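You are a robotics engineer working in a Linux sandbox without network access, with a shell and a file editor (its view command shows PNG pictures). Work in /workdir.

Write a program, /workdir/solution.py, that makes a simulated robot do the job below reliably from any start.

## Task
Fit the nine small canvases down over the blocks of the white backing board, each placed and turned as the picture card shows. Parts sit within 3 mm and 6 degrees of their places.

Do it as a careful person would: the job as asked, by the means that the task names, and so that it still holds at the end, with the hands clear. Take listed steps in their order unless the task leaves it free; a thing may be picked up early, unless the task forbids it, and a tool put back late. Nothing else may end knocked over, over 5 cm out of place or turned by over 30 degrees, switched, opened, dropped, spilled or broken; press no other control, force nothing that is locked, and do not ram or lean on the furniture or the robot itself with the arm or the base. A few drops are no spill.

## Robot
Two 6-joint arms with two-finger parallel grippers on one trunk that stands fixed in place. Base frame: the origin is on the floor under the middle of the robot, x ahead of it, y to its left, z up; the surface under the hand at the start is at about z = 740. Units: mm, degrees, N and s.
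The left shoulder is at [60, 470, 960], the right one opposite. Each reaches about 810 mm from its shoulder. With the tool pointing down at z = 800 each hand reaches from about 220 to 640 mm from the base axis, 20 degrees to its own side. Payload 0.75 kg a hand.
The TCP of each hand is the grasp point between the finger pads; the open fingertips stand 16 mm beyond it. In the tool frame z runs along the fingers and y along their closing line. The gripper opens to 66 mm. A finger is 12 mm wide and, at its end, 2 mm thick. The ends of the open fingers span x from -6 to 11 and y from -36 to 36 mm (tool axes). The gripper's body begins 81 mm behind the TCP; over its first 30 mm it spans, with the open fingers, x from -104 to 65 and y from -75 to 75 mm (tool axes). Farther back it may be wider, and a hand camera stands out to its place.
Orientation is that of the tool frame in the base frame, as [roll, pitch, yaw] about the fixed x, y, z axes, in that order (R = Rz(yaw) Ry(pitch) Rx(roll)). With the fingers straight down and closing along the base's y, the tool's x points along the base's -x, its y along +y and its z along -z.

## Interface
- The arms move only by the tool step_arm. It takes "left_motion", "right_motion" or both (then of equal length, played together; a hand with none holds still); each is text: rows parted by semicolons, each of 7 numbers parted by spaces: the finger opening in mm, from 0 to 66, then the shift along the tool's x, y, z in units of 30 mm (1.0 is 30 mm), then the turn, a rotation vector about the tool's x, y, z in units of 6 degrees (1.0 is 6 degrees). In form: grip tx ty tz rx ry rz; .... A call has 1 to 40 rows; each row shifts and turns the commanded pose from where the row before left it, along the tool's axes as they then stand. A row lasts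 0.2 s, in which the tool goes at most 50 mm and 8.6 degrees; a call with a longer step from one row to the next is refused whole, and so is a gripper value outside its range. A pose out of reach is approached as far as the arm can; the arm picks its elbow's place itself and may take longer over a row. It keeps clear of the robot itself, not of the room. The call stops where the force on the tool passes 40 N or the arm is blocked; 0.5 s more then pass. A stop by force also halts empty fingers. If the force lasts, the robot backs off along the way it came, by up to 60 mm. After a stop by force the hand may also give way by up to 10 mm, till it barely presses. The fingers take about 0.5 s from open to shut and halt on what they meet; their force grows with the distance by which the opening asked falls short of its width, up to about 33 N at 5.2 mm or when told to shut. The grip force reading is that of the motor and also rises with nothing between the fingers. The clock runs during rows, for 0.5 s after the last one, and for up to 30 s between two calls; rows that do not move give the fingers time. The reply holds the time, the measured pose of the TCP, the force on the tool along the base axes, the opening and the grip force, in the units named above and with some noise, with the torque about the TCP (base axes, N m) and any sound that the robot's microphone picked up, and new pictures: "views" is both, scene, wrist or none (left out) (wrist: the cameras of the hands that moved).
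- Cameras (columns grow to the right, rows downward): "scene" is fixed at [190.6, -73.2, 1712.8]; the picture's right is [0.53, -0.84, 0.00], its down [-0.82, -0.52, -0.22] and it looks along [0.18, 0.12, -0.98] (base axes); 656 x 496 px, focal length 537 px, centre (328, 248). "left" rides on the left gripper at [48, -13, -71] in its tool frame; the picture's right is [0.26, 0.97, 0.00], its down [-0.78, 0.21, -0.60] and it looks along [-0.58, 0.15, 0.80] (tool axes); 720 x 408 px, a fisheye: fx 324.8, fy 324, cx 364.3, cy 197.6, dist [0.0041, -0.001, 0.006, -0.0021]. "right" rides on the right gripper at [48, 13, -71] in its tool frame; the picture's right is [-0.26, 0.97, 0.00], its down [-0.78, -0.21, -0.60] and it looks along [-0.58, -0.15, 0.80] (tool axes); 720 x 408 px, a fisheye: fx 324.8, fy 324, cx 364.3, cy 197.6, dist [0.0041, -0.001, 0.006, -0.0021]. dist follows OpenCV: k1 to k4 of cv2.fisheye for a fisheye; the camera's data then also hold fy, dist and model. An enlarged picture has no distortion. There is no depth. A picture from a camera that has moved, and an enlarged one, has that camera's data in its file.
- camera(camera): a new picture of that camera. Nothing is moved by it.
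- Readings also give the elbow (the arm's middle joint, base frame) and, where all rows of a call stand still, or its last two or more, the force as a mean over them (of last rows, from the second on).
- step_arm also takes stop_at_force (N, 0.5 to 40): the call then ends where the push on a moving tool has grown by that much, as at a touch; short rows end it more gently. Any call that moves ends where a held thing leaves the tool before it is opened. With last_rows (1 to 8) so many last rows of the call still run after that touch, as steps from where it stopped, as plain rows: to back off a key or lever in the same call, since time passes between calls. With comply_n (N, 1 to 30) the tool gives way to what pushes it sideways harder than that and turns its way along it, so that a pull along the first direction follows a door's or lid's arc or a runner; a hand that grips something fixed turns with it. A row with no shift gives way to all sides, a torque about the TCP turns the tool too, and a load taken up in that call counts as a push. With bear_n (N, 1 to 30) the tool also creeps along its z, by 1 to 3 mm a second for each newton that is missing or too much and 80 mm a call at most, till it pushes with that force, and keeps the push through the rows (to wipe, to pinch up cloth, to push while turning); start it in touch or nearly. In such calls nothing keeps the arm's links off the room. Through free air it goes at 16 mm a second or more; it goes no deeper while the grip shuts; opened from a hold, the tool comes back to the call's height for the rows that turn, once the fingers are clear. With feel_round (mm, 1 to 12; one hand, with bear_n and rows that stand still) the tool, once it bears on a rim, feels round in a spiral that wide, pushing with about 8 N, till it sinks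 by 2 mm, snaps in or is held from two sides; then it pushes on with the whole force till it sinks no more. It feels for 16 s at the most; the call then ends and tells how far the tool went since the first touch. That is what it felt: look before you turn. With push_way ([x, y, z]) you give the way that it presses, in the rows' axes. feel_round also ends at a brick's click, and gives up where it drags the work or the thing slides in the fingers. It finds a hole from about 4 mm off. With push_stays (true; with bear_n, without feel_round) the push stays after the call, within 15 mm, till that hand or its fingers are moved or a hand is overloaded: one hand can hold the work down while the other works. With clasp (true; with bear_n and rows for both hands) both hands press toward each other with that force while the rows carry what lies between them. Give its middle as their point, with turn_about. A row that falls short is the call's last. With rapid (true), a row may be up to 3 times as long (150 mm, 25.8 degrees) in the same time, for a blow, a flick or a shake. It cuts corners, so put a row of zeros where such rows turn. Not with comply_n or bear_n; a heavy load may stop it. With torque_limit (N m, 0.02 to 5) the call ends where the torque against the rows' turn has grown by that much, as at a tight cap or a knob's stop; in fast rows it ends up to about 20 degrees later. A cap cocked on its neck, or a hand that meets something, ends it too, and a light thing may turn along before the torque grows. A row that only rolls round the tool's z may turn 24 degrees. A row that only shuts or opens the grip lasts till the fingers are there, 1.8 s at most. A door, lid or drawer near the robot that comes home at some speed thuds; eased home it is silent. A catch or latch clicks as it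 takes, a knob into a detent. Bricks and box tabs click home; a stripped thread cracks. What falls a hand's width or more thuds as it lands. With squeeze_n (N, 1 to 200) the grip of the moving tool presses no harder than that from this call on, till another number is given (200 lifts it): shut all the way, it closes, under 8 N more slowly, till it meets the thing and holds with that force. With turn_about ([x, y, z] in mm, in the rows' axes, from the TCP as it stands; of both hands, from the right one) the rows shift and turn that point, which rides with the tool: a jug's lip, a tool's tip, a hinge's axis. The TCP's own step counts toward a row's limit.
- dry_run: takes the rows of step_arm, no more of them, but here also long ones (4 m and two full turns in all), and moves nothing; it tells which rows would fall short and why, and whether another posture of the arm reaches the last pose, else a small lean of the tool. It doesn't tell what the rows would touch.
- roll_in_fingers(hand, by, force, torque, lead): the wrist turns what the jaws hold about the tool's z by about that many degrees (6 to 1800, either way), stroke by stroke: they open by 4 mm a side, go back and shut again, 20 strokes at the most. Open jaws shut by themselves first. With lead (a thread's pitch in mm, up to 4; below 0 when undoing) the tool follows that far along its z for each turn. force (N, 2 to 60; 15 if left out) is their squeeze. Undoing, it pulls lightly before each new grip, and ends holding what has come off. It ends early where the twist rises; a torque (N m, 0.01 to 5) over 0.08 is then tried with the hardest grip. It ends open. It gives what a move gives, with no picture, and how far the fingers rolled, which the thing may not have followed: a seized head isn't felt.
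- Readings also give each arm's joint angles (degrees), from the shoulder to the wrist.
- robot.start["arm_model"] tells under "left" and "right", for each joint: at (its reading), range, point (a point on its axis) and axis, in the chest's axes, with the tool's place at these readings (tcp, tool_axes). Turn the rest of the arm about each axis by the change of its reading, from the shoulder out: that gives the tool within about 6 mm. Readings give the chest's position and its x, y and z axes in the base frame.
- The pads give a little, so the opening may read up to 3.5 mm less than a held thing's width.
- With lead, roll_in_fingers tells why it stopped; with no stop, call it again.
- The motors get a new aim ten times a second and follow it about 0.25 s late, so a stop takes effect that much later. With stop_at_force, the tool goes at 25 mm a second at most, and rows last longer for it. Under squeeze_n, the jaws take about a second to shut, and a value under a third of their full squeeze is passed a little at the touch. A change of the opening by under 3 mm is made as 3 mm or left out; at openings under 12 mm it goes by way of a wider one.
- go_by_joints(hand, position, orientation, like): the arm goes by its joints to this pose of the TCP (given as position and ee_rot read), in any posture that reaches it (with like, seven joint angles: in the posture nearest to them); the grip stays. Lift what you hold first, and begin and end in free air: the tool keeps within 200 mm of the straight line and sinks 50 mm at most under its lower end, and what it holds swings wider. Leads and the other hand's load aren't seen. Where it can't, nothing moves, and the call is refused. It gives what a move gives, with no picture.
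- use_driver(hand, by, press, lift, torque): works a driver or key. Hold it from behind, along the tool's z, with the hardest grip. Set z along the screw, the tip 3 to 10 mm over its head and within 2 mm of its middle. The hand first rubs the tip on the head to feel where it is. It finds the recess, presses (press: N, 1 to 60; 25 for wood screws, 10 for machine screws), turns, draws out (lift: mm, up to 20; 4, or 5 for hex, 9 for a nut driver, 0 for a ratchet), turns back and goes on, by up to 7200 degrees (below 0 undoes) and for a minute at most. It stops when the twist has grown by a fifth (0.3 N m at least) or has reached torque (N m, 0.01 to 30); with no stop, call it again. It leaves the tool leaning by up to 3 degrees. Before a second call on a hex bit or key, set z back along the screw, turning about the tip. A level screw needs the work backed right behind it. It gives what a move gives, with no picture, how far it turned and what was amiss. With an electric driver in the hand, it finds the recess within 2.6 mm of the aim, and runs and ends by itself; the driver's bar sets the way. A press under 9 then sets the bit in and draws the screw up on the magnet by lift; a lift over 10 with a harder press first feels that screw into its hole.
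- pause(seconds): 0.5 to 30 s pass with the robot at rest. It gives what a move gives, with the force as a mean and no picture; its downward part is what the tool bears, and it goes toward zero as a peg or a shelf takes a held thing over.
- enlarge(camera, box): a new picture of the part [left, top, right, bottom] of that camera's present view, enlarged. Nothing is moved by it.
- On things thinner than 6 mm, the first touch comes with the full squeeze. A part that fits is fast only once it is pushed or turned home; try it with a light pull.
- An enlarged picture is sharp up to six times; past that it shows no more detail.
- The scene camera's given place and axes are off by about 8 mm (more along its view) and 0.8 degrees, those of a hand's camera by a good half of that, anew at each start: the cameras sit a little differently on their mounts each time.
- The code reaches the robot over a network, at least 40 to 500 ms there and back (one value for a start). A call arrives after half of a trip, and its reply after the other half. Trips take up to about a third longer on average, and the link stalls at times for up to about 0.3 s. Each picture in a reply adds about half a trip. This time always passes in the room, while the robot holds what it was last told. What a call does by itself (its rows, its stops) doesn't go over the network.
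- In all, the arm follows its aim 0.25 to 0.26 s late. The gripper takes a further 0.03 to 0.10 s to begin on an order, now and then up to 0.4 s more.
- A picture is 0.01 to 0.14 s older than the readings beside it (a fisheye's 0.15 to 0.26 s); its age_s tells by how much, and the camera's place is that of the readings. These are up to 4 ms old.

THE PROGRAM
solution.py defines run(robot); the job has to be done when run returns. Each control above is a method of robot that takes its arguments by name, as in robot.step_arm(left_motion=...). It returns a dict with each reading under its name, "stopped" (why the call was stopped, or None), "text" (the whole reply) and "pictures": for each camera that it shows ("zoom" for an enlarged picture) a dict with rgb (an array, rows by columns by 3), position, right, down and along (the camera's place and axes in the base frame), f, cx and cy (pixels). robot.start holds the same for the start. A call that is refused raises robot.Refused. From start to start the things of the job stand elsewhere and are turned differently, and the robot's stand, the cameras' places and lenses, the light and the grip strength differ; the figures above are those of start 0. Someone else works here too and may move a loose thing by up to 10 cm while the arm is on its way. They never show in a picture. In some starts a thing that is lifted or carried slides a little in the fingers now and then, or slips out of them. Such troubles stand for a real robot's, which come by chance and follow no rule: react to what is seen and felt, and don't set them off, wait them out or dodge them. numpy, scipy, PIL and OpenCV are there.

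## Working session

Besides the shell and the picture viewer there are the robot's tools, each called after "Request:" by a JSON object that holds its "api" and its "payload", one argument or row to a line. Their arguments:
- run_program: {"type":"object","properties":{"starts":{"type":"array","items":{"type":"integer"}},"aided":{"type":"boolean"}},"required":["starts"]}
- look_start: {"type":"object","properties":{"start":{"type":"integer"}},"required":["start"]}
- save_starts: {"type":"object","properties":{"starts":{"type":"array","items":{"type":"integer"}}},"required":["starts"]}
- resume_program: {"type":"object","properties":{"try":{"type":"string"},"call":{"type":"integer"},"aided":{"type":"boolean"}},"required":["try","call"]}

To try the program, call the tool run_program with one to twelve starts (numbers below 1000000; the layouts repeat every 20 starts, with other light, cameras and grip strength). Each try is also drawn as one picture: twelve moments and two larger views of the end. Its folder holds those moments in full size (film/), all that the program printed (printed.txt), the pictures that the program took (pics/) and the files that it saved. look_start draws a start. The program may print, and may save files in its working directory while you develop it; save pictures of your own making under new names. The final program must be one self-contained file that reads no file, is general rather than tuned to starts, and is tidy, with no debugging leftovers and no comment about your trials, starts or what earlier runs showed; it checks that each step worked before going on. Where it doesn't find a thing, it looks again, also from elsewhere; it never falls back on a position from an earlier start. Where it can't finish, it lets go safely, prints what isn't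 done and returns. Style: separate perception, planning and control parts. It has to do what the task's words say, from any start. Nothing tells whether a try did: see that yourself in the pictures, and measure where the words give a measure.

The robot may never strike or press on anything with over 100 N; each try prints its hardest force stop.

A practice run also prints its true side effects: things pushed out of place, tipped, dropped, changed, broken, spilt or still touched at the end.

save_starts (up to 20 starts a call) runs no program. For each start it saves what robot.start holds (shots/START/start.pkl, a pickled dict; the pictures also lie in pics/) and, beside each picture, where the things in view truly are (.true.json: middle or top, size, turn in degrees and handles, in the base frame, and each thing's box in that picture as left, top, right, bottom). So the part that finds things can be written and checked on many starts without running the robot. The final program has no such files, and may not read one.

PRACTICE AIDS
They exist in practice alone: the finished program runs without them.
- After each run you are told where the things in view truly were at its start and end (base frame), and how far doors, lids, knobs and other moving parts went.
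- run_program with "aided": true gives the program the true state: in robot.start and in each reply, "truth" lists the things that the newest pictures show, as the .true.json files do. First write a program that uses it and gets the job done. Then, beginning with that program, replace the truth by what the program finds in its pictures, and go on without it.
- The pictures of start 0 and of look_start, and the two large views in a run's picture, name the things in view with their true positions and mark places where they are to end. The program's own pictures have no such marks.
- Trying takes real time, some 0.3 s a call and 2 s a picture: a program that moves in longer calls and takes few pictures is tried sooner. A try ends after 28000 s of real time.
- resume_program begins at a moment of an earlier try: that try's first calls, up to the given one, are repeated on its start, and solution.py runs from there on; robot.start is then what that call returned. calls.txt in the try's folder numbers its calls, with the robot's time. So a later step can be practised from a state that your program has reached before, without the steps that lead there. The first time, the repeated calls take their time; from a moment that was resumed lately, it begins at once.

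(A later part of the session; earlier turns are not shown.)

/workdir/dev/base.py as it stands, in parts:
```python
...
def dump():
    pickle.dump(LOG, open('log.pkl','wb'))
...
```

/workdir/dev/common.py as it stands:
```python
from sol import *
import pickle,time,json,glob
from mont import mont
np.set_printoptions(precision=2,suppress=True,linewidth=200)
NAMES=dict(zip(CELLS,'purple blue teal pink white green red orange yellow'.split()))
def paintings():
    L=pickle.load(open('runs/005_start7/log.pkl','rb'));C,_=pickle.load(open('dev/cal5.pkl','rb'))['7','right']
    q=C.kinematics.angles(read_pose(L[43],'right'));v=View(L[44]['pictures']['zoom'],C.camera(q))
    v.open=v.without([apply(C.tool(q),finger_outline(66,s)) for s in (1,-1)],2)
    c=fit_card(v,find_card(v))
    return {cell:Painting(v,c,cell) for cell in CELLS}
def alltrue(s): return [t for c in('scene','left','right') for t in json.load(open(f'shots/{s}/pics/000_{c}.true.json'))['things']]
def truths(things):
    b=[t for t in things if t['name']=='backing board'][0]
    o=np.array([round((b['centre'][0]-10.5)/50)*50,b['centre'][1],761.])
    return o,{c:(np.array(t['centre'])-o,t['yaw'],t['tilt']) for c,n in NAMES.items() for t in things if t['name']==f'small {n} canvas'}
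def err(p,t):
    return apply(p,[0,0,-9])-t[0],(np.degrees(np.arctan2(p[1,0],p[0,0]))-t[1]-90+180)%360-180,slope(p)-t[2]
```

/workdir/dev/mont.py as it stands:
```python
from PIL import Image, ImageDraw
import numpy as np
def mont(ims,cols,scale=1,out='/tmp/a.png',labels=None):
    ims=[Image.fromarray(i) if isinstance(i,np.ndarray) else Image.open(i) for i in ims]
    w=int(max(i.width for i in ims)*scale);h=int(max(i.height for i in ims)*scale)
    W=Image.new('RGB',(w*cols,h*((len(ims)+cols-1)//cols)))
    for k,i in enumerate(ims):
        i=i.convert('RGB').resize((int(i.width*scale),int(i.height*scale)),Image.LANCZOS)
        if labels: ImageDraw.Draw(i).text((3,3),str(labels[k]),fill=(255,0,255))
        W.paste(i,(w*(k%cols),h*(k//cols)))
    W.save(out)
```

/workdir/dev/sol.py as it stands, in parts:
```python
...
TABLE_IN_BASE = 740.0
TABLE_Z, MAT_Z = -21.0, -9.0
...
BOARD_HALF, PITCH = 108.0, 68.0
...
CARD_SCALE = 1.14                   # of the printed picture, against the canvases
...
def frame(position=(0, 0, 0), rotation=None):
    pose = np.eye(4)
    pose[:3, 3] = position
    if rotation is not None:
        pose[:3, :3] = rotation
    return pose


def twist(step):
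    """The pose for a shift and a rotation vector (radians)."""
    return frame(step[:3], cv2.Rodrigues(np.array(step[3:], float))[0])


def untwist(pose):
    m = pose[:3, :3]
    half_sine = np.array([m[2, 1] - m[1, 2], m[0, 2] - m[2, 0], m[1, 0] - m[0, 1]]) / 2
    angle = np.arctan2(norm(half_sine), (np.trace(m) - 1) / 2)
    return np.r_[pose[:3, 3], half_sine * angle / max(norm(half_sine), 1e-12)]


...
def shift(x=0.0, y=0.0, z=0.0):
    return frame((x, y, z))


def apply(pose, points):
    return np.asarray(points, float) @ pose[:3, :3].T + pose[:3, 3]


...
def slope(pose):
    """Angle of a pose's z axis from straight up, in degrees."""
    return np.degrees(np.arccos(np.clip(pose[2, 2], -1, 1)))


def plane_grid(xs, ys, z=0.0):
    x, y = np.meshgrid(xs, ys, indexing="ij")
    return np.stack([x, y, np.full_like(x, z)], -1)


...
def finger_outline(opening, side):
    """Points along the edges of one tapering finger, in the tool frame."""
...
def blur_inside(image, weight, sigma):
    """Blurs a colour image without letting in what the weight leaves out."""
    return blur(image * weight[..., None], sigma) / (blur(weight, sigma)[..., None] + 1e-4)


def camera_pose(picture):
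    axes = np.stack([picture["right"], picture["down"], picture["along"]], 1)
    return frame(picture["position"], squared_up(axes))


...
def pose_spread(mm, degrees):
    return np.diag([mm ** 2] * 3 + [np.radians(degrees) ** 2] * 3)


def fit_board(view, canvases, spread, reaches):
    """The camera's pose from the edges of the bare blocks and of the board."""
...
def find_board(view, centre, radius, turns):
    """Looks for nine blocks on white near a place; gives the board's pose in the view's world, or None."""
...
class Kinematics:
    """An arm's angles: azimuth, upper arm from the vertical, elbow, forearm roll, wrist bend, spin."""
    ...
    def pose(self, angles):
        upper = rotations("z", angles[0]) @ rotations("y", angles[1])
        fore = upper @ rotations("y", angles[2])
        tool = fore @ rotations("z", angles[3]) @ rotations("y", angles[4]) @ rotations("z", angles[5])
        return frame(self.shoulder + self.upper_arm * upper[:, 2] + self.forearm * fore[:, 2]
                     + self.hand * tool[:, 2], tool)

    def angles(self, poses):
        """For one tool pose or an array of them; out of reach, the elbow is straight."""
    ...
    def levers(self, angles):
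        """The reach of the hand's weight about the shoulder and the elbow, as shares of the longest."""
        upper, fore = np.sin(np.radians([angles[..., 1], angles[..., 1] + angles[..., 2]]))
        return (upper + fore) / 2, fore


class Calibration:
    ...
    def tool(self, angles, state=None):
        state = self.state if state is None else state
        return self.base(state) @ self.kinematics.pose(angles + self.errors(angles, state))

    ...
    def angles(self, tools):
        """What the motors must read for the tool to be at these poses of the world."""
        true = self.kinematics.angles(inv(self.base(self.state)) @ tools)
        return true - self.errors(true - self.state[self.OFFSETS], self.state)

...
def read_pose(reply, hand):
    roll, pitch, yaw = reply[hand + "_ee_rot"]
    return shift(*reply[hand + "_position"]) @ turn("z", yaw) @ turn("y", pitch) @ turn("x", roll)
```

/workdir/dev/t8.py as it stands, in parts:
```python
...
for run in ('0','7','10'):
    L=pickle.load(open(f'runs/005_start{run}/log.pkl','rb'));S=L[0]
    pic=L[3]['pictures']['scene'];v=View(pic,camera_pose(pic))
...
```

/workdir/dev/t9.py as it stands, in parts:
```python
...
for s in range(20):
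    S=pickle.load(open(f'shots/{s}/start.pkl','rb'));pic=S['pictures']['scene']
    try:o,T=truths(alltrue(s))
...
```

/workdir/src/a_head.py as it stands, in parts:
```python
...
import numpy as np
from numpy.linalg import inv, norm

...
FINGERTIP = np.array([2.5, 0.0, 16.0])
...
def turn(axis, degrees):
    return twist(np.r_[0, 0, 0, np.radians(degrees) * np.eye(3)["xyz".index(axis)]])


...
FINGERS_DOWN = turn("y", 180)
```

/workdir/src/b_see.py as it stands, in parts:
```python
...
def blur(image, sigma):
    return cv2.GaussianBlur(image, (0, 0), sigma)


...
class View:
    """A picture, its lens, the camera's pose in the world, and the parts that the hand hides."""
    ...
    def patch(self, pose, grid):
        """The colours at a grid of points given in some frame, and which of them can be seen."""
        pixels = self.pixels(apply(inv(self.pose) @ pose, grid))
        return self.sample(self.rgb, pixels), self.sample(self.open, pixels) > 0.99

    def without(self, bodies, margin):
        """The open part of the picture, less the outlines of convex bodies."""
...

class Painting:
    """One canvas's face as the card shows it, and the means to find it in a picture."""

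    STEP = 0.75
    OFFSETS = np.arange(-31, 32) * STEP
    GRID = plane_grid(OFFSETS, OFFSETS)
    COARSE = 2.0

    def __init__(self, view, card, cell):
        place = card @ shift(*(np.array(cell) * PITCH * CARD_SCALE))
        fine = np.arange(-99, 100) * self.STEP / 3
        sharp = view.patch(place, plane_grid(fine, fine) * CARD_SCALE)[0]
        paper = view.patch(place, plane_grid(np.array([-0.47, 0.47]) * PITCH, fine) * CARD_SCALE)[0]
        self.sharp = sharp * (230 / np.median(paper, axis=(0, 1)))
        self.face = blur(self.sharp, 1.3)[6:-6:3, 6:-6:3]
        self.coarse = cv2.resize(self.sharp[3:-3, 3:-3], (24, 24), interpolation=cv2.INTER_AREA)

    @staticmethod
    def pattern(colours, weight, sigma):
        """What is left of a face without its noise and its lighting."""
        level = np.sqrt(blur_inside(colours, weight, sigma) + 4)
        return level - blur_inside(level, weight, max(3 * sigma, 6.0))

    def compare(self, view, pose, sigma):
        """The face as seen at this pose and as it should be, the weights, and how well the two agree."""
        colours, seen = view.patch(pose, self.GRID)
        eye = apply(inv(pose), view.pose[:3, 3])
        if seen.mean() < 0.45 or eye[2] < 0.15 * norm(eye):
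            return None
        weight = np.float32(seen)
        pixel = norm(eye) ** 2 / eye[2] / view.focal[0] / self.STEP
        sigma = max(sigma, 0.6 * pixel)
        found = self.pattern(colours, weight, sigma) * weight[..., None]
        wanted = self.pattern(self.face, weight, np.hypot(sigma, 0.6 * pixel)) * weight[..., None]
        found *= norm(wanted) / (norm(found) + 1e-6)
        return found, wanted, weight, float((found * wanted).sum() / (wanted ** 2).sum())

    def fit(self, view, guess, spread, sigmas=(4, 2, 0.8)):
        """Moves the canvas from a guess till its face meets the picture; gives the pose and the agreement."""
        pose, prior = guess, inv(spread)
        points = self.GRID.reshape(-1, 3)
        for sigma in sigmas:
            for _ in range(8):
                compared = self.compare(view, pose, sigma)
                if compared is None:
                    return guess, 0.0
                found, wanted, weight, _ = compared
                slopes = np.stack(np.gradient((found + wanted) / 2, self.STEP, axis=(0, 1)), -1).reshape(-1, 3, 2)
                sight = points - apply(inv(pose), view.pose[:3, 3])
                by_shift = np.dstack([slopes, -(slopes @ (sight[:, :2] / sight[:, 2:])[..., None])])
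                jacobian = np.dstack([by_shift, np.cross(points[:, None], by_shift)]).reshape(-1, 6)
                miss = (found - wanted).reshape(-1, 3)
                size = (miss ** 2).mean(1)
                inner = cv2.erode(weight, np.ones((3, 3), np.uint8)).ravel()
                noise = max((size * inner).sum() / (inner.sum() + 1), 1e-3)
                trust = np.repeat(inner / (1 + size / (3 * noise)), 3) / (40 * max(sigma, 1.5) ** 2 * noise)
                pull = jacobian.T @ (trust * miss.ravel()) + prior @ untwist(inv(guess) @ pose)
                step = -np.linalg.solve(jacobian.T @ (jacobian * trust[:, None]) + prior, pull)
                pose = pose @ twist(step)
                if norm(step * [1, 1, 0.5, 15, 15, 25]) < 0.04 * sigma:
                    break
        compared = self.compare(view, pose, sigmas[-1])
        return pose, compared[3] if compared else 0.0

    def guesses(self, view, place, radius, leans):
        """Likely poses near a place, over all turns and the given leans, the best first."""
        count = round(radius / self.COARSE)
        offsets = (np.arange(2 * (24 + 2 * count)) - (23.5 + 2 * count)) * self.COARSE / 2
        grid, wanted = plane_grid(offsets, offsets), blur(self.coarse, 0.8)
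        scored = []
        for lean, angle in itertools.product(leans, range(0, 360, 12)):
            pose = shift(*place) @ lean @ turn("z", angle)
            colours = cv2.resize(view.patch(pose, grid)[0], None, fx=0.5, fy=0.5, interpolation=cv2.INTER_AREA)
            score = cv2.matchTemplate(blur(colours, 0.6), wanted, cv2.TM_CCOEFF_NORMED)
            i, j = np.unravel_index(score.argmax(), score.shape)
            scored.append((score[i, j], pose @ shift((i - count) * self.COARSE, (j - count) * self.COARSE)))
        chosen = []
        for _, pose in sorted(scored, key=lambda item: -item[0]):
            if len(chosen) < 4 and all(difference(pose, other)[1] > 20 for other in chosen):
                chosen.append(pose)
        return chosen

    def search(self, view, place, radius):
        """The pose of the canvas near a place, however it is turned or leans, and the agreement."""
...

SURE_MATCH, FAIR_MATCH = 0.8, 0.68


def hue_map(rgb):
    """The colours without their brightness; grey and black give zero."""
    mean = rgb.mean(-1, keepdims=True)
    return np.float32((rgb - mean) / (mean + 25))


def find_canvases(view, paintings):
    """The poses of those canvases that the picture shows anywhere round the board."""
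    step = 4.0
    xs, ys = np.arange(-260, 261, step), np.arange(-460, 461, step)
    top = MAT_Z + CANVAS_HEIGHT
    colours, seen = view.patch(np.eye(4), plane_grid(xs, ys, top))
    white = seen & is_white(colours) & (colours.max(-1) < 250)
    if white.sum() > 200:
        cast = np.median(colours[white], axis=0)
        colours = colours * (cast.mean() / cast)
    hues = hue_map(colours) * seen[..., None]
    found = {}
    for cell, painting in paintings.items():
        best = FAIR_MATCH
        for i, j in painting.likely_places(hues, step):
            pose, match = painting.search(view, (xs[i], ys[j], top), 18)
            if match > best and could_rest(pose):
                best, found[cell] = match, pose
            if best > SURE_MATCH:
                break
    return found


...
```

```bash
cd /workdir; cat > dev/t10.py <<'E'
from common import *
P=paintings()
cal=pickle.load(open('dev/cal5.pkl','rb'))
def hue(p,v,pose):
    c,seen=v.patch(pose,p.GRID);a=blur(hue_map(c),3)[seen];b=blur(hue_map(p.face),3)[seen]
    return 2*(a*b).sum()/((a*a).sum()+(b*b).sum())
for run in ('0','7','10'):
    L=pickle.load(open(f'runs/005_start{run}/log.pkl','rb'));o,T=truths(L[0]['truth']['things'] if isinstance(L[0]['truth'],dict) else L[0]['truth'])
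    for h in ('left','right'):
        C,views=cal[run,h];res={};bad=[];t=time.time()
        for i,q,cam in views[::3]:
            v=View(L[i]['pictures'][h],cam);v.open=v.without([apply(C.tool(q),finger_outline(66,s)) for s in (1,-1)],2)
            F=find_canvases(v,P)
            for c in F:
                m=P[c].compare(v,F[c],.8)[3];e=err(F[c],T[c]) if c in T else None
                if e is None: continue
                if norm(e[0])<15 and abs(e[1])<8: res.setdefault(NAMES[c],[]).append([m,hue(P[c],v,F[c]),*e[0],e[1],e[2],norm(F[c][:3,3]-cam[:3,3])])
                else: bad.append((NAMES[c],round(m,2),round(hue(P[c],v,F[c]),2),int(norm(e[0])),int(e[1]),int(slope(F[c]))))
        print(run,h,round((time.time()-t)/len(views[::3]),1),'BAD',bad)
        for n,a in res.items():
            a=np.array(a);print('   ',n,len(a),'min',a[:,:2].min(0),'mean',a[:,2:].mean(0).round(1),'sd',a[:,2:7].std(0).round(1))
E
python3 dev/t10.py
```

```text
0 left 8.7 BAD [('pink', 0.88, np.float32(0.06), 291, 2, 16), ('purple', 0.72, np.float32(0.63), 138, -8, 3), ('white', 0.73, np.float32(0.2), 553, 5, 17), ('yellow', 0.7, np.float32(0.79), 363, -139, 13), ('blue', 0.7, np.float32(0.71), 522, 171, 15), ('orange', 0.76, np.float32(0.87), 547, -94, 12), ('purple', 0.72, np.float32(0.63), 104, 2, 7), ('pink', 0.8, np.float32(0.09), 309, 57, 12), ('pink', 0.9, np.float32(0.05), 296, -18, 16)]
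    blue 1 min [0.97 0.99] mean [ -0.5  -0.3   1.    0.2   0.2 326.3] sd [0. 0. 0. 0. 0.]
    green 2 min [0.98 0.98] mean [ -0.2  -0.5   1.1   0.5   0.2 212.6] sd [0.2 0.3 0.3 0.  0.1]
    teal 2 min [0.92 0.98] mean [  1.    0.9   0.6  -0.1   0.4 258.5] sd [1.6 1.4 0.7 0.  0.1]
    orange 1 min [0.88 0.93] mean [ -0.9  -2.9  -1.2   0.1   0.6 325.5] sd [0. 0. 0. 0. 0.]
    pink 1 min [0.98 0.92] mean [ -0.2  -0.4   0.2  -0.1   0.3 210.1] sd [0. 0. 0. 0. 0.]
    yellow 1 min [0.95 0.99] mean [  1.    2.3  -0.   -0.1   0.2 237.6] sd [0. 0. 0. 0. 0.]
    white 1 min [0.97 0.97] mean [ -0.5   0.6   0.4  -2.1  -0.2 279.4] sd [0. 0. 0. 0. 0.]
0 right 6.8 BAD [('purple', 0.83, np.float32(0.61), 192, -90, 24), ('blue', 0.82, np.float32(0.88), 684, -44, 20), ('teal', 0.72, np.float32(0.89), 608, -46, 15), ('pink', 0.9, np.float32(0.01), 289, 7, 18), ('pink', 0.91, np.float32(0.03), 323, 0, 12), ('white', 0.8, np.float32(0.19), 211, 72, 5), ('orange', 0.71, np.float32(0.85), 392, 152, 22), ('blue', 0.83, np.float32(0.86), 685, -80, 6), ('teal', 0.86, np.float32(0.89), 623, 51, 3), ('orange', 0.72, np.float32(0.84), 248, 157, 23), ('pink', 0.89, np.float32(0.04), 290, 15, 8), ('white', 0.75, np.float32(0.47), 301, -10, 25)]
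    green 2 min [0.9  0.95] mean [  0.4   0.9  -0.5   0.4   0.3 361.3] sd [0.3 0.5 0.5 0.1 0.1]
    orange 2 min [0.95 0.89] mean [  0.4  -0.    0.8   0.5   0.4 214.7] sd [0.3 0.  0.5 0.1 0.1]
    red 2 min [0.85 0.97] mean [ -0.7   1.1   0.7  -1.    0.1 289.1] sd [0.4 0.3 0.4 0.7 0.1]
    blue 2 min [0.88 0.83] mean [  0.1  -0.5   0.1   0.9   1.  390. ] sd [0.1 3.4 0.9 0.  0.7]
    yellow 2 min [0.88 0.89] mean [  0.5  -1.    0.2  -4.    1.1 378.1] sd [0.4 0.8 0.4 3.9 0.9]
    purple 2 min [0.91 0.91] mean [  0.1  -0.3   0.6   0.4   0.3 260.4] sd [0.8 0.8 0.2 0.3 0.1]
    pink 2 min [0.98 0.95] mean [  0.1   0.3   0.   -0.2   0.2 204.4] sd [0.2 0.3 0.3 0.  0.1]
7 left 6.6 BAD [('blue', 0.85, np.float32(0.86), 724, -109, 2), ('orange', 0.73, np.float32(0.86), 123, 23, 5), ('purple', 0.77, np.float32(-0.02), 541, 16, 3), ('blue', 0.78, np.float32(0.65), 138, 87, 28), ('orange', 0.81, np.float32(0.86), 399, -141, 18), ('blue', 0.82, np.float32(0.87), 693, -60, 5), ('teal', 0.96, np.float32(0.85), 571, 137, 5), ('pink', 0.88, np.float32(0.4), 219, 7, 4), ('orange', 0.74, np.float32(0.76), 221, 123, 17)]
    pink 2 min [0.94 0.76] mean [ -1.3  -1.8  -0.4   0.3   0.4 317.5] sd [1.4 3.  1.8 0.3 0.1]
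    white 1 min [0.92 0.9 ] mean [ -0.   -1.6   1.7   1.8  -0.9 330.1] sd [0. 0. 0. 0. 0.]
    green 2 min [0.98 0.97] mean [ -0.4   0.5   0.5   0.3   0.4 208.7] sd [0.2 0.  0.6 0.1 0. ]
    yellow 2 min [0.88 0.87] mean [  1.6   1.   -0.6   0.    0.6 343.9] sd [0.5 0.3 0.3 0.1 0.1]
    purple 3 min [0.92 0.81] mean [  1.    0.3  -0.4  -3.3   0.4 430.1] sd [0.6 3.3 0.6 1.3 0.1]
    teal 3 min [0.93 0.96] mean [  0.    0.5   0.2  -0.5   0.2 234.3] sd [0.5 0.5 0.3 0.1 0. ]
    red 1 min [0.82 0.9 ] mean [  0.8   2.3   1.5  -2.6   1.2 384.9] sd [0. 0. 0. 0. 0.]
7 right 7.8 BAD [('purple', 0.83, np.float32(0.68), 237, 46, 21), ('blue', 0.78, np.float32(0.93), 649, -112, 23), ('teal', 0.69, np.float32(0.86), 561, 157, 21), ('blue', 0.73, np.float32(0.62), 260, -54, 23), ('teal', 0.76, np.float32(0.93), 4, -69, 10), ('orange', 0.78, np.float32(0.75), 418, -127, 22), ('orange', 0.72, np.float32(0.77), 396, -122, 24), ('blue', 0.79, np.float32(0.92), 122, 43, 24), ('blue', 0.76, np.float32(0.89), 698, -92, 7), ('teal', 0.89, np.float32(0.87), 560, 146, 11), ('blue', 0.8, np.float32(0.75), 574, -150, 6), ('purple', 0.76, np.float32(0.95), 12, 88, 10), ('white', 0.76, np.float32(0.34), 342, 101, 27)]
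    pink 3 min [0.98 0.93] mean [  0.3  -0.2   1.1   0.    0.3 203.2] sd [0.4 0.5 0.4 0.1 0.1]
    green 2 min [0.97 0.98] mean [ -0.2  -0.1   0.6   0.2   0.4 287.6] sd [0.1 0.3 0.3 0.1 0.2]
    red 2 min [0.87 0.88] mean [  0.   -0.4   0.4  -0.3   0.5 216.9] sd [0.2 0.2 1.  0.2 0.1]
    purple 3 min [0.93 0.94] mean [ -0.3   0.2   0.1  -0.1   1.  313.7] sd [1.5 2.  0.6 0.1 0.4]
    yellow 2 min [0.88 0.95] mean [  2.    2.9  -1.2   0.5   1.2 340.2] sd [0.9 0.6 0.1 0.5 0.2]
    orange 1 min [0.93 0.98] mean [  0.9  -2.7  -0.6   0.8   0.2 270.2] sd [0. 0. 0. 0. 0.]
    teal 1 min [0.92 0.98] mean [ -0.3   0.4   0.2  -0.3   0.2 231.8] sd [0. 0. 0. 0. 0.]
10 left 6.5 BAD [('blue', 0.86, np.float32(0.91), 570, -85, 7), ('teal', 0.78, np.float32(0.84), 500, -74, 4), ('pink', 0.9, np.float32(0.37), 153, 153, 3), ('orange', 0.7, np.float32(0.88), 139, -61, 7), ('pink', 0.94, np.float32(0.84), 14, -25, 7)]
    blue 2 min [0.97 0.98] mean [ -0.    0.5   0.5   0.    0.3 234.5] sd [0.5 0.2 0.9 0.1 0.3]
    teal 3 min [0.94 0.98] mean [  1.5   0.5  -0.6  -0.7   0.2 266. ] sd [1.7 0.7 1.6 0.1 0. ]
    green 3 min [0.98 0.97] mean [ -0.4  -0.2   0.9  -0.5   0.3 199.1] sd [0.1 0.5 0.2 0.  0.2]
    white 2 min [0.94 0.87] mean [  3.8   4.   -1.   -0.7   1.  339.9] sd [0.  0.2 0.8 0.1 0.1]
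    purple 1 min [0.85 0.78] mean [ -1.8   0.6  -0.4  -3.1   2.1 399.3] sd [0. 0. 0. 0. 0.]
    red 1 min [0.8  0.95] mean [  2.4   3.6   1.3  -1.2   0.5 336.7] sd [0. 0. 0. 0. 0.]
    orange 1 min [0.94 0.94] mean [  0.1  -0.2   0.4   0.4   0.3 231.8] sd [0. 0. 0. 0. 0.]
    yellow 2 min [0.9  0.97] mean [  1.    2.7   0.1  -0.4   0.6 256.2] sd [1.5 2.4 0.6 0.3 0.2]
10 right 7.8 BAD [('blue', 0.81, np.float32(0.91), 634, -48, 27), ('blue', 0.79, np.float32(0.56), 46, 142, 22), ('white', 0.69, np.float32(0.45), 205, 167, 10), ('purple', 0.72, np.float32(0.65), 192, -177, 9), ('blue', 0.79, np.float32(0.9), 654, -56, 7), ('white', 0.74, np.float32(0.41), 282, -56, 26), ('yellow', 0.82, np.float32(0.93), 5, -37, 3)]
    purple 2 min [0.97 0.95] mean [  0.2  -1.    0.    0.4   0.2 222.4] sd [0.5 0.6 1.1 0.  0. ]
    green 2 min [0.93 0.96] mean [ -0.3  -0.7   0.8  -0.4   0.5 309.6] sd [0.4 0.2 0.2 0.  0. ]
    red 1 min [0.84 0.87] mean [  0.4  -0.2   0.4  -0.1   0.5 228.6] sd [0. 0. 0. 0. 0.]
    teal 1 min [0.92 0.98] mean [  1.9   3.6  -1.5  -0.7   0.4 321.3] sd [0. 0. 0. 0. 0.]
    pink 3 min [0.95 0.9 ] mean [  1.1  -1.6  -0.3  -0.1   0.9 283.7] sd [1.2 1.5 0.6 0.2 0.3]
    white 1 min [0.94 0.81] mean [  1.3   2.6  -0.5   0.2   1.3 436. ] sd [0. 0. 0. 0. 0.]
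    orange 3 min [0.94 0.9 ] mean [  0.2  -0.3   0.1   0.4   0.3 208.1] sd [0.1 0.3 0.1 0.2 0.1]
```

```bash
cd /workdir; cat > dev/t11.py <<'E'
from common import *
import sol
P=paintings()
cal=pickle.load(open('dev/cal5.pkl','rb'))
D=[]
def add(v,F,T,kind):
    for c in F:
        if c not in T: continue
        e=err(F[c],T[c]);ok=norm(e[0])<15 and abs(e[1])<6 and abs(e[2])<6
        col,seen=v.patch(F[c],P[c].GRID);eye=apply(inv(F[c]),v.pose[:3,3])
        D.append((kind,c,ok,col,seen,norm(eye)**2/eye[2]/v.focal[0]/.75,norm(e[0])))
for run in ('0','7','10'):
    L=pickle.load(open(f'runs/005_start{run}/log.pkl','rb'));o,T=truths(L[0]['truth']['things'] if isinstance(L[0]['truth'],dict) else L[0]['truth'])
    for h in ('left','right'):
        C,views=cal[run,h]
        for i,q,cam in views[::2]:
            v=View(L[i]['pictures'][h],cam);v.open=v.without([apply(C.tool(q),finger_outline(66,s)) for s in (1,-1)],2)
            add(v,find_canvases(v,P),T,'hand')
for s in range(20):
    S=pickle.load(open(f'shots/{s}/start.pkl','rb'));pic=S['pictures']['scene']
    try:o,T=truths(alltrue(s))
    except IndexError: continue
    v=View(pic,camera_pose(pic))
    B=find_board(v,shift(450,0,TABLE_IN_BASE-TABLE_Z),330,range(-42,43,6));v.pose=inv(B)@v.pose
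    f=fit_board(v,[],pose_spread(30,2),(6,4,2,2))
    if f: v.pose=f.pose
    add(v,find_canvases(v,P),T,'scene')
pickle.dump(D,open('dev/hits.pkl','wb'))
E
time python3 dev/t11.py
cat > dev/t12.py <<'E'
from common import *
P=paintings();D=pickle.load(open('dev/hits.pkl','rb'))
def detail(col,w,sigma,floor,hp):
    level=np.sqrt(blur_inside(col,w,sigma)+4)
    fine=(level-blur_inside(level,w,hp))*w[...,None]
    return fine/np.sqrt(blur((fine**2).mean(-1),5)+floor**2)[...,None]
def score(c,col,seen,pixel,floor,k):
    w=np.float32(seen);s=max(.8,.5*pixel)
    a=detail(col,w,s,floor,k*s);b=detail(P[c].face,w,np.hypot(s,.5*pixel),floor,k*s)
    return (a*b).sum()/norm(a)/norm(b)
def hue(c,col,seen):
    a=blur(hue_map(col),3)[seen];b=blur(hue_map(P[c].face),3)[seen]
    return (a*b).sum()/norm(a)/norm(b)
for floor,k in((.05,2),(.1,2),(.1,1.2),(.2,2),(.1,3)):
  for kind in('hand','scene'):
    g=np.array([(score(c,col,seen,px,floor,k),hue(c,col,seen),px,seen.mean()) for kd,c,ok,col,seen,px,d in D if kd==kind and ok])
    b=np.array([(score(c,col,seen,px,floor,k),hue(c,col,seen),px,seen.mean()) for kd,c,ok,col,seen,px,d in D if kd==kind and not ok])
    print(floor,k,kind,len(g),np.percentile(g[:,0],[0,2,10,50]),len(b),np.percentile(b[:,0],[50,90,98,100]),'hue',np.percentile(g[:,1],[0,2,10,50]))
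for kd,c,ok,col,seen,px,d in D:
    s=score(c,col,seen,px,.1,2)
    if ok and s<.62 or not ok and s>.5: print(kd,NAMES[c],ok,round(s,2),round(hue(c,col,seen),2),round(px,1),seen.mean().round(2),int(d))
E
python3 dev/t12.py
```

```text
0.05 2 hand 134 [0.31 0.65 0.74 0.9 ] 95 [0.45 0.62 0.75 0.89] hue [0.9  0.94 0.96 0.99]
0.05 2 scene 115 [0.72 0.75 0.8  0.9 ] 19 [0.5  0.76 0.9  0.94] hue [0.91 0.95 0.96 0.99]
0.1 2 hand 134 [0.32 0.66 0.75 0.9 ] 95 [0.5  0.63 0.76 0.88] hue [0.9  0.94 0.96 0.99]
0.1 2 scene 115 [0.72 0.75 0.8  0.9 ] 19 [0.51 0.76 0.9  0.94] hue [0.91 0.95 0.96 0.99]
0.1 1.2 hand 134 [0.28 0.61 0.72 0.87] 95 [0.45 0.61 0.7  0.82] hue [0.9  0.94 0.96 0.99]
0.1 1.2 scene 115 [0.68 0.71 0.78 0.89] 19 [0.43 0.73 0.88 0.92] hue [0.91 0.95 0.96 0.99]
0.2 2 hand 134 [0.34 0.68 0.76 0.9 ] 95 [0.53 0.67 0.76 0.87] hue [0.9  0.94 0.96 0.99]
0.2 2 scene 115 [0.72 0.77 0.8  0.91] 19 [0.51 0.75 0.89 0.94] hue [0.91 0.95 0.96 0.99]
0.1 3 hand 134 [0.37 0.71 0.79 0.91] 95 [0.53 0.71 0.8  0.92] hue [0.9  0.94 0.96 0.99]
0.1 3 scene 115 [0.75 0.77 0.83 0.92] 19 [0.58 0.79 0.91 0.95] hue [0.91 0.95 0.96 0.99]
hand pink False 0.52 0.16 5.9 1.0 291
hand pink False 0.5 0.37 5.5 1.0 294
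hand white False 0.53 0.51 4.7 0.86 553
hand orange False 0.53 0.94 6.6 0.78 547
hand pink False 0.58 0.2 7.2 1.0 299
hand pink False 0.6 0.15 7.0 1.0 296
hand purple False 0.62 0.61 10.1 1.0 192
hand blue False 0.53 0.9 6.2 0.99 684
hand pink False 0.63 0.03 8.1 0.99 289
hand purple False 0.63 0.82 8.3 1.0 567
hand teal False 0.54 0.92 8.6 1.0 14
hand orange False 0.71 0.96 13.1 1.0 533
hand white False 0.76 0.19 11.9 0.54 211
hand pink False 0.61 0.15 6.9 0.89 254
hand blue False 0.53 0.9 9.0 0.87 685
hand teal False 0.52 0.92 5.4 0.51 623
hand pink False 0.58 0.14 6.6 0.98 306
hand blue False 0.55 0.91 5.8 0.65 697
hand pink False 0.56 0.02 7.5 1.0 296
hand white False 0.59 0.76 7.8 1.0 301
hand yellow False 0.64 0.98 6.9 0.93 2
hand blue False 0.61 0.93 7.7 0.79 699
hand orange False 0.51 0.86 5.0 0.97 399
hand teal False 0.88 0.88 14.6 0.52 571
hand pink False 0.58 0.42 8.2 1.0 219
hand orange False 0.67 0.87 7.5 1.0 221
hand pink False 0.6 0.29 6.1 0.81 395
hand purple False 0.57 0.68 9.7 1.0 237
hand blue False 0.55 0.93 7.4 1.0 702
hand blue True 0.32 0.9 4.3 1.0 8
hand teal False 0.56 0.88 6.8 0.49 560
hand blue False 0.54 0.7 6.3 0.97 688
hand white False 0.58 0.77 9.5 1.0 342
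hand blue False 0.72 0.92 10.2 0.87 652
hand teal False 0.63 0.9 12.7 0.92 573
hand pink False 0.53 0.38 5.2 0.83 153
hand purple False 0.76 0.66 7.6 0.75 166
hand blue False 0.6 0.93 6.3 0.57 652
hand pink False 0.68 0.95 8.6 0.9 14
hand blue False 0.53 0.92 4.9 0.66 634
hand purple False 0.58 0.78 6.8 1.0 521
hand yellow False 0.59 0.94 6.3 1.0 13
hand white False 0.53 0.45 3.5 0.59 205
hand purple False 0.58 0.65 6.6 1.0 192
hand teal False 0.57 0.91 7.6 0.47 497
hand white False 0.57 0.79 7.8 1.0 282
hand yellow False 0.65 0.96 8.1 0.63 5
scene teal False 0.65 0.92 10.1 1.0 518
scene yellow False 0.83 0.94 14.8 1.0 718
scene blue False 0.52 0.94 7.3 1.0 700
scene orange False 0.65 0.98 3.0 1.0 228
scene red False 0.74 0.99 2.9 1.0 5
scene orange False 0.51 0.99 2.3 1.0 219
scene teal False 0.62 0.9 8.9 1.0 637
scene white False 0.58 0.72 4.8 1.0 5
scene teal False 0.72 0.98 4.9 1.0 7
scene purple False 0.94 0.95 2.4 1.0 6
real	9m13.291s
user	9m12.830s
sys	0m0.232s
```

```bash
cd /workdir; python3 - <<'E'
s=open('src/b_see.py').read()
a=s.index("class Painting:");b=s.index("    def guesses(")
new='''class Painting:
    """One canvas's face as the card shows it, and the means to find it in a picture."""

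    STEP = 0.75
    OFFSETS = np.arange(-31, 32) * STEP
    GRID = plane_grid(OFFSETS, OFFSETS)
    COARSE = 2.0
    COARSEST_PIXEL = 2.5

    def __init__(self, view, card, cell):
        place = card @ shift(*(np.array(cell) * PITCH * CARD_SCALE))
        fine = np.arange(-99, 100) * self.STEP / 3
        sharp, seen = view.patch(place, plane_grid(fine, fine) * CARD_SCALE)
        paper = view.patch(place, plane_grid(np.array([-0.47, 0.47]) * PITCH, fine) * CARD_SCALE)[0]
        self.whole = seen.all()
        self.sharp = sharp * (230 / np.median(paper, axis=(0, 1)))
        self.face = blur(self.sharp, 1.3)[6:-6:3, 6:-6:3]
        self.coarse = cv2.resize(self.sharp[3:-3, 3:-3], (24, 24), interpolation=cv2.INTER_AREA)

    def look(self, view, pose, least_share=0.45):
        """The face at this pose, its visible part, and the picture's blur on it; None if it shows poorly."""
        eye = apply(inv(pose), view.pose[:3, 3])
        pixel = norm(eye) ** 2 / max(eye[2], 1e-3) / view.focal[0]
        if pixel > self.COARSEST_PIXEL:
            return None
        colours, seen = view.patch(pose, self.GRID)
        return (colours, np.float32(seen), 0.55 * pixel / self.STEP) if seen.mean() >= least_share else None

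    def patterns(self, sight, sigma, widest):
        """What is left of the seen and the known face without noise and lighting."""
        colours, weight, softness = sight
        sigma = max(sigma, softness)
        levels = (np.sqrt(blur_inside(colours, weight, sigma) + 4),
                  np.sqrt(blur_inside(self.face, weight, np.hypot(sigma, softness)) + 4))
        return [(level - blur_inside(level, weight, max(widest, 2 * sigma))) * weight[..., None] for level in levels]

    def match(self, view, pose):
        """How well the fine pattern at this pose agrees with the card's, up to 1; 0 for other colours."""
        sight = self.look(view, pose)
        if sight is None:
            return 0.0
        hues = [blur_inside(hue_map(face), sight[1], 3) * sight[1][..., None] for face in (sight[0], self.face)]
        evened = [p / np.sqrt(blur((p ** 2).mean(-1), 5) + 0.01)[..., None] for p in self.patterns(sight, 0.8, 0)]
        return likeness(*evened) if likeness(*hues) > 0.85 else 0.0

    def fit(self, view, guess, spread, sigmas=(4, 2, 0.8)):
        """Moves the canvas from a guess till its face meets the picture; gives the pose and the match."""
        pose, prior = guess, inv(spread)
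        points = self.GRID.reshape(-1, 3)
        for sigma in sigmas:
            for _ in range(8):
                sight = self.look(view, pose)
                if sight is None:
                    return guess, 0.0
                found, wanted = self.patterns(sight, sigma, max(3 * sigma, 4))
                found *= norm(wanted) / (norm(found) + 1e-6)
                slopes = np.stack(np.gradient((found + wanted) / 2, self.STEP, axis=(0, 1)), -1).reshape(-1, 3, 2)
                rays = points - apply(inv(pose), view.pose[:3, 3])
                by_shift = np.dstack([slopes, -(slopes @ (rays[:, :2] / rays[:, 2:])[..., None])])
                jacobian = np.dstack([by_shift, np.cross(points[:, None], by_shift)]).reshape(-1, 6)
                miss = (found - wanted).reshape(-1, 3)
                size = (miss ** 2).mean(1)
                inner = cv2.erode(sight[1], np.ones((3, 3), np.uint8)).ravel()
                noise = max((size * inner).sum() / (inner.sum() + 1), 1e-3)
                trust = np.repeat(inner / (1 + size / (3 * noise)), 3) / (40 * max(sigma, 1.5) ** 2 * noise)
                pull = jacobian.T @ (trust * miss.ravel()) + prior @ untwist(inv(guess) @ pose)
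                step = -np.linalg.solve(jacobian.T @ (jacobian * trust[:, None]) + prior, pull)
                pose = pose @ twist(step)
                if norm(step * [1, 1, 0.5, 15, 15, 25]) < 0.04 * sigma:
                    break
        return pose, self.match(view, pose)

'''
s=s[:a]+new+s[b:]
s=s.replace('''SURE_MATCH, FAIR_MATCH = 0.8, 0.68
''','''SURE_MATCH, FAIR_MATCH = 0.8, 0.7


def likeness(a, b):
    return float((a * b).sum() / (norm(a) * norm(b) + 1e-9))
''')
s=s.replace('''            pose, match = painting.search(view, (xs[i], ys[j], top), 18)
''','''            if painting.look(view, shift(xs[i], ys[j], top)) is None:
                continue
            pose, match = painting.search(view, (xs[i], ys[j], top), 18)
''')
open('src/b_see.py','w').write(s)
E
cat src/a_head.py src/b_see.py src/c_model.py > dev/sol.py
cat > dev/t13.py <<'E'
from common import *
import matplotlib; matplotlib.use('Agg'); import matplotlib.pyplot as plt
fig,ax=plt.subplots(2,6,figsize=(18,7))
for run,col in (('0','r'),('7','g'),('10','b')):
    L=pickle.load(open(f'runs/005_start{run}/log.pkl','rb'));S=L[0]
    for k,h in enumerate(('left','right')):
        K=Kinematics(S,h);prev=None
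        for r in L:
            if r.get('hand')==h and 'cmd' in r and h+'_position' in r:
                q=K.angles(read_pose(r,h));c=K.angles(frame(*r['cmd']))
                if prev is not None and abs(c-q).max()<5:
                    lv=K.levers(q)
                    for j in range(6):
                        d=q[j]-prev[j]
                        if abs(d)>1: ax[k,j].plot(lv[1] if j==2 else lv[0],c[j]-q[j],col+('^' if d>0 else 'x'),ms=5)
                prev=q
for a in ax.ravel(): a.grid()
plt.tight_layout();plt.savefig('/tmp/a.png',dpi=80)
E
python3 dev/t13.py
```

```text
Traceback (most recent call last):
  File "/workdir/dev/t13.py", line 2, in <module>
    import matplotlib; matplotlib.use('Agg'); import matplotlib.pyplot as plt
    ^^^^^^^^^^^^^^^^^
ModuleNotFoundError: No module named 'matplotlib'
```

View /tmp/a.png

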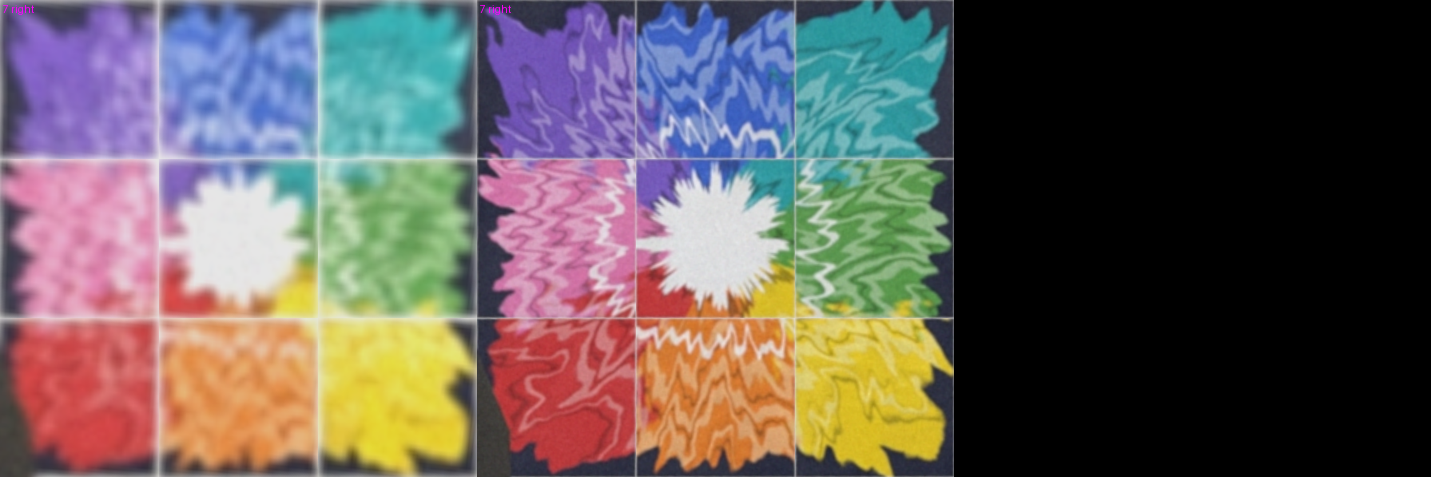

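```bash
cd /workdir; cat > dev/t13.py <<'E'
from common import *
for run in ('0','7','10'):
    L=pickle.load(open(f'runs/005_start{run}/log.pkl','rb'));S=L[0]
    for k,h in enumerate(('left','right')):
        K=Kinematics(S,h);prev=None;D=[]
        for r in L:
            if r.get('hand')==h and 'cmd' in r and h+'_position' in r:
                q=K.angles(read_pose(r,h));c=K.angles(frame(*r['cmd']))
                if prev is not None and abs(c-q).max()<5 and r['tag']=='v': D.append((q-prev,c-q,K.levers(q)))
                prev=q
        d,e,lv=(np.array(x) for x in zip(*D))
        print(run,h,' | '.join('%5.2f(%.2f) %5.2f(%.2f)'%tuple(f(e[s*d[:,j]>1.5,j]) for s in(-1,1) for f in(np.median,np.std)) for j in range(6)))
        if run=='7':
            for j in(1,2):
                m=d[:,j]<-1.5;print('     ',j,sorted(zip(lv[m,j-1].round(2).tolist(),e[m,j].round(1).tolist())))
print(K.low,K.high)
E
python3 dev/t13.py
```

```text
0 left -0.17(0.11)  0.21(0.09) | -1.87(0.25)  0.46(0.19) | -0.35(0.20)  0.44(0.28) | -0.74(0.22) -0.58(0.33) | -0.47(0.26)  0.19(0.31) |  0.13(0.19)  0.48(0.17)
0 right -0.11(0.07)  0.17(0.08) | -1.80(0.40)  0.57(0.23) | -0.28(0.33)  0.30(0.29) | -0.15(0.13)  0.10(0.15) | -0.35(0.22)  0.08(0.20) | -0.15(0.20)  0.28(0.24)
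7 left -0.10(0.08)  0.18(0.11) | -1.72(0.28)  0.44(0.22) | -0.18(0.38)  0.40(0.13) | -0.34(0.22)  0.22(0.05) | -0.23(0.13)  0.16(0.28) | -0.29(0.15)  0.17(0.17)
      1 [(0.6, -1.1), (0.75, -1.4), (0.78, -1.7), (0.81, -1.6), (0.85, -1.8), (0.86, -1.9), (0.87, -1.9)]
      2 [(0.86, -0.2), (0.91, -0.8), (0.93, -0.2), (0.93, -0.1), (0.93, -0.1), (0.93, 0.2), (0.95, -1.0), (0.95, -0.5)]
7 right -0.19(0.04)  0.07(0.10) | -1.54(0.30)  0.79(0.15) | -0.50(0.15)  0.36(0.23) | -0.29(0.27)  0.27(0.22) | -0.20(0.26)  0.25(0.13) | -0.27(0.22)  0.18(0.27)
      1 [(0.6, -0.9), (0.75, -1.0), (0.77, -1.6), (0.81, -1.5), (0.85, -1.4), (0.86, -1.7), (0.87, -1.7)]
      2 [(0.86, -0.4), (0.92, -0.8), (0.92, -0.4), (0.93, -0.5), (0.93, -0.5), (0.93, -0.4), (0.95, -0.7), (0.95, -0.5)]
10 left -0.13(0.14)  0.19(0.06) | -2.04(0.38)  0.36(0.17) |  0.07(0.28)  0.64(0.28) | -0.24(0.14)  0.43(0.22) | -0.61(0.11) -0.09(0.21) | -0.15(0.22)  0.22(0.20)
10 right -0.09(0.06)  0.15(0.11) | -1.89(0.26)  0.40(0.23) |  0.07(0.37)  0.56(0.37) | -0.67(0.07)  0.12(0.23) | -0.52(0.33) -0.15(0.29) | -0.15(0.23)  0.42(0.23)
[-174.97  -92.78   16.   -175.04   16.   -174.95] [175.03  81.22 166.78 174.96 125.97 175.05]
```

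```bash
cd /workdir; df -h . | tail -1; du -sh runs/*; ls runs/005_start0 runs/005_start0/pics | head -30; head -8 runs/005_start0/calls.txt | cut -c1-200; cat > dev/t14.py <<'E'
from common import *
for s in range(20):
    S=pickle.load(open(f'shots/{s}/start.pkl','rb'))
    try:o,T=truths(alltrue(s))
    except IndexError:o,T=None,{}
    print(s,S['left_position'],S['right_position'],np.round(S['left_ee_rot']),o,len(T))
L=pickle.load(open('runs/005_start0/log.pkl','rb'));print(L[5].keys(),L[5]['pictures']['left'].keys(),L[6].keys());print(L[5]['text'])
E
python3 dev/t14.py
```

```text
/dev/vda        252G  1.8G   80G   3% /
1.4M	runs/002_start7
21M	runs/003_start0
19M	runs/004_start0
105M	runs/005_start0
103M	runs/005_start10
104M	runs/005_start7
9.2M	runs/006_start10
runs/005_start0:
calls.txt
film
film.png
log.pkl
pics
printed.txt
solution.py

runs/005_start0/pics:
000_left.json
000_left.png
000_right.json
000_right.png
000_scene.json
000_scene.png
003_scene.json
003_scene.png
005_left.json
005_left.png
006_zoom.json
006_zoom.png
007_left.json
007_left.png
009_left.json
009_left.png
010_zoom.json
010_zoom.png
011_left.json
011_left.png
1 2.6 s step_arm
2 4.3 s step_arm
3 4.4 s camera
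4 6.3 s step_arm
5 8.2 s step_arm
6 8.4 s enlarge
7 10.3 s step_arm
8 12.1 s step_arm
0 [402.3, 336.0, 1004.8] [348.6, -61.3, 1003.5] [180.  -0. 180.] [400.  50. 761.] 9
1 [438.6, 340.6, 1001.0] [337.9, -105.2, 989.4] [180.  -0. 180.] [400.  50. 761.] 9
2 [328.4, 132.7, 988.0] [264.4, -119.1, 1082.8] [180.  -0. 180.] [450. -50. 761.] 9
3 [319.3, 152.9, 1024.4] [368.9, -197.6, 1037.8] [179.  -0. 180.] [450. -50. 761.] 9
4 [355.9, 220.0, 1009.7] [277.1, -84.8, 1050.0] [180.  -0. 180.] None 0
5 [330.4, 127.2, 995.9] [378.2, -178.6, 1006.6] [ 179.   -0. -180.] [450. -50. 761.] 9
6 [380.8, 172.6, 964.1] [276.3, -88.3, 1080.6] [180.  -1. 180.] [500.   0. 761.] 9
7 [320.5, 151.3, 1056.8] [340.3, -96.7, 1026.4] [179.  -0. 180.] [400.   0. 761.] 9
8 [411.4, 389.3, 1052.2] [353.9, -7.5, 962.2] [ 180.   -1. -180.] [400. 100. 761.] 9
9 [338.3, 104.7, 1028.7] [266.8, -114.0, 1086.7] [179.  -0. 180.] [450. -50. 761.] 9
10 [310.8, 170.8, 1071.3] [274.0, -95.1, 1073.1] [ 180.   -0. -180.] [450.   0. 761.] 9
11 [300.4, 187.5, 1081.0] [331.9, -123.4, 1013.2] [180.  -0. 180.] [500.   0. 761.] 9
12 [334.6, 116.2, 1001.8] [362.6, -208.5, 1022.4] [ 180.   -0. -180.] [500.   0. 761.] 9
13 [338.9, 104.2, 1033.9] [266.5, -114.3, 1080.2] [179.  -0. 180.] None 0
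14 [399.5, 319.1, 1003.2] [401.0, -117.7, 962.9] [ 180.   -0. -180.] [450.  50. 761.] 9
15 [321.5, 149.4, 1007.5] [336.6, -108.8, 999.2] [ 180.   -0. -180.] [450. -50. 761.] 9
16 [299.2, 190.0, 1084.0] [350.3, -48.1, 962.1] [ 180.   -0. -180.] [450.  50. 761.] 9
17 [444.2, 274.1, 1011.2] [332.8, -119.1, 1036.3] [180.  -1. 180.] None 0
18 [332.6, 123.7, 1037.0] [322.1, -147.7, 1062.4] [179.  -0. 180.] [400. -50. 761.] 9
19 [311.6, 168.8, 1045.7] [339.2, -100.5, 1031.3] [ 180.   -0. -180.] [500.   0. 761.] 9
dict_keys(['stopped', 'text', 'time', 'left_position', 'left_ee_rot', 'left_contact_force', 'left_mean force', 'left_ft_torque', 'left_grip_width', 'left_grasp_force', 'left_joint angles', 'left_elbow', 'right_position', 'right_ee_rot', 'right_contact_force', 'right_mean force', 'right_ft_torque', 'right_grip_width', 'right_grasp_force', 'right_joint angles', 'right_elbow', "left joints allow a turn about the tool's z of", 'chest position', 'chest axes', 'truth', 'pictures', 'tag', 'cmd', 'hand']) dict_keys(['position', 'right', 'down', 'along', 'f', 'cx', 'cy', 'fy', 'dist', 'model', 'age_s', 'rgb']) dict_keys(['stopped', 'text', '2.52 times; it has an f, cx and cy of its own', 'truth', 'pictures', 'tag'])
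time: 8.2
left_position: [340.9, 113.4, 952.1]
left_ee_rot: [179.3, 25.2, 180.0]
left_contact_force: [-3.8, 7.1, -0.4]
left_mean force: [-3.71, 6.63, 0.11]
left_ft_torque: [0.06, 0.1, 0.03]
left_grip_width: 65.9
left_grasp_force: 0.2
left_joint angles: [61.4, 13.6, 0.0, 96.9, -25.9, 60.2, 72.7]
left_elbow: [122.0, 357.1, 1237.8]
right_position: [250.6, -420.4, 997.9]
right_ee_rot: [179.2, -0.2, -180.0]
right_contact_force: [5.5, 1.7, 0.8]
right_mean force: [5.61, 2.35, 1.12]
right_ft_torque: [-0.04, -0.04, 0.0]
right_grip_width: 65.9
right_grasp_force: 0.1
right_joint angles: [13.8, -30.0, 0.0, 129.9, 0.8, 80.1, 13.6]
right_elbow: [-35.1, -493.0, 1250.1]
left joints allow a turn about the tool's z of: [240.0, -100.0]
chest position: [0.0, -0.1, 960.0]
chest axes: [[1.0, 0.0, 0.0], [0.0, 1.0, 0.0], [0.0, 0.0, 1.0]]
```

```bash
cd /workdir; cat src/a_head.py src/c_model.py > solution.py; cat >> solution.py <<'E'

import pickle,sys,re
def euler(p):
    m=p[:3,:3];return [float(np.degrees(v)) for v in (np.arctan2(m[2,1],m[2,2]),-np.arcsin(m[2,0]),np.arctan2(m[1,0],m[0,0]))]
def rows(ps,g=66):
    return '; '.join(' '.join('%.4f'%v for v in [g,*(untwist(inv(a)@b)*np.r_[[1/30]*3,[30/np.pi]*3])]) for a,b in zip(ps,ps[1:]))
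def run(robot):
    f=open('out.txt','w')
    S=robot.start
    for h,s in(('right',-1),('left',1)):
        p=shift(250,s*420,1000)@FINGERS_DOWN
        r=robot.go_by_joints(hand=h,position=list(p[:3,3]),orientation=euler(p),like=S[h+'_joint angles'])
    K=Kinematics(S,'left');out=[]
    for y in(-40,60,180,300):
        for yaw in(0,90,180,-90):
            for lean in(-30,0,20,40):
                R=turn('z',yaw)@FINGERS_DOWN@turn('y',lean)@shift(*-FINGERTIP)
                ps=[p,shift(340,y,850)@R]+[shift(x,y,757)@R for x in range(340,150,-6)]
                r=robot.dry_run(left_motion=rows(ps));out.append((y,yaw,lean,ps,r['text']))
    pickle.dump(out,open('dry.pkl','wb'))
    # stop behaviour
    a=shift(300,470,900)@FINGERS_DOWN
    a=shift(400,50,850)@FINGERS_DOWN
    r=robot.go_by_joints(hand='left',position=list(a[:3,3]),orientation=euler(a),like=r['left_joint angles']);print(r['time'],r['left_position'],file=f)
    r=robot.step_arm(left_motion='; '.join(['66 0 0 0.2 0 0 0']*20),stop_at_force=10);print(r['text'],file=f)
    for k in range(2):
        r=robot.step_arm(left_motion='66 0 0 0 0 0 0; 66 0 0 0 0 0 0');print(r['time'],r['left_position'],r['left_contact_force'],file=f)
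    r=robot.step_arm(left_motion='; '.join(['66 0 0 -0.5 0 0 0']*6));print(r['time'],r['left_position'],r['left_ee_rot'],file=f)
    r=robot.step_arm(left_motion='; '.join(['66 0 0 0.5 0 0 0']*2));print(r['time'],r['left_position'],r['left_ee_rot'],file=f)
    r=robot.go_by_joints(hand='left',position=r['left_position'],orientation=r['left_ee_rot'],like=r['left_joint angles']);print(r['time'],r['left_position'],r['left_ee_rot'],file=f)
    f.close()
E
sed -i 's/^from numpy.linalg import inv, norm/from numpy.linalg import inv, norm\ndef pose_spread(a,b): return 0/' solution.py
```

```text
(no output)
```

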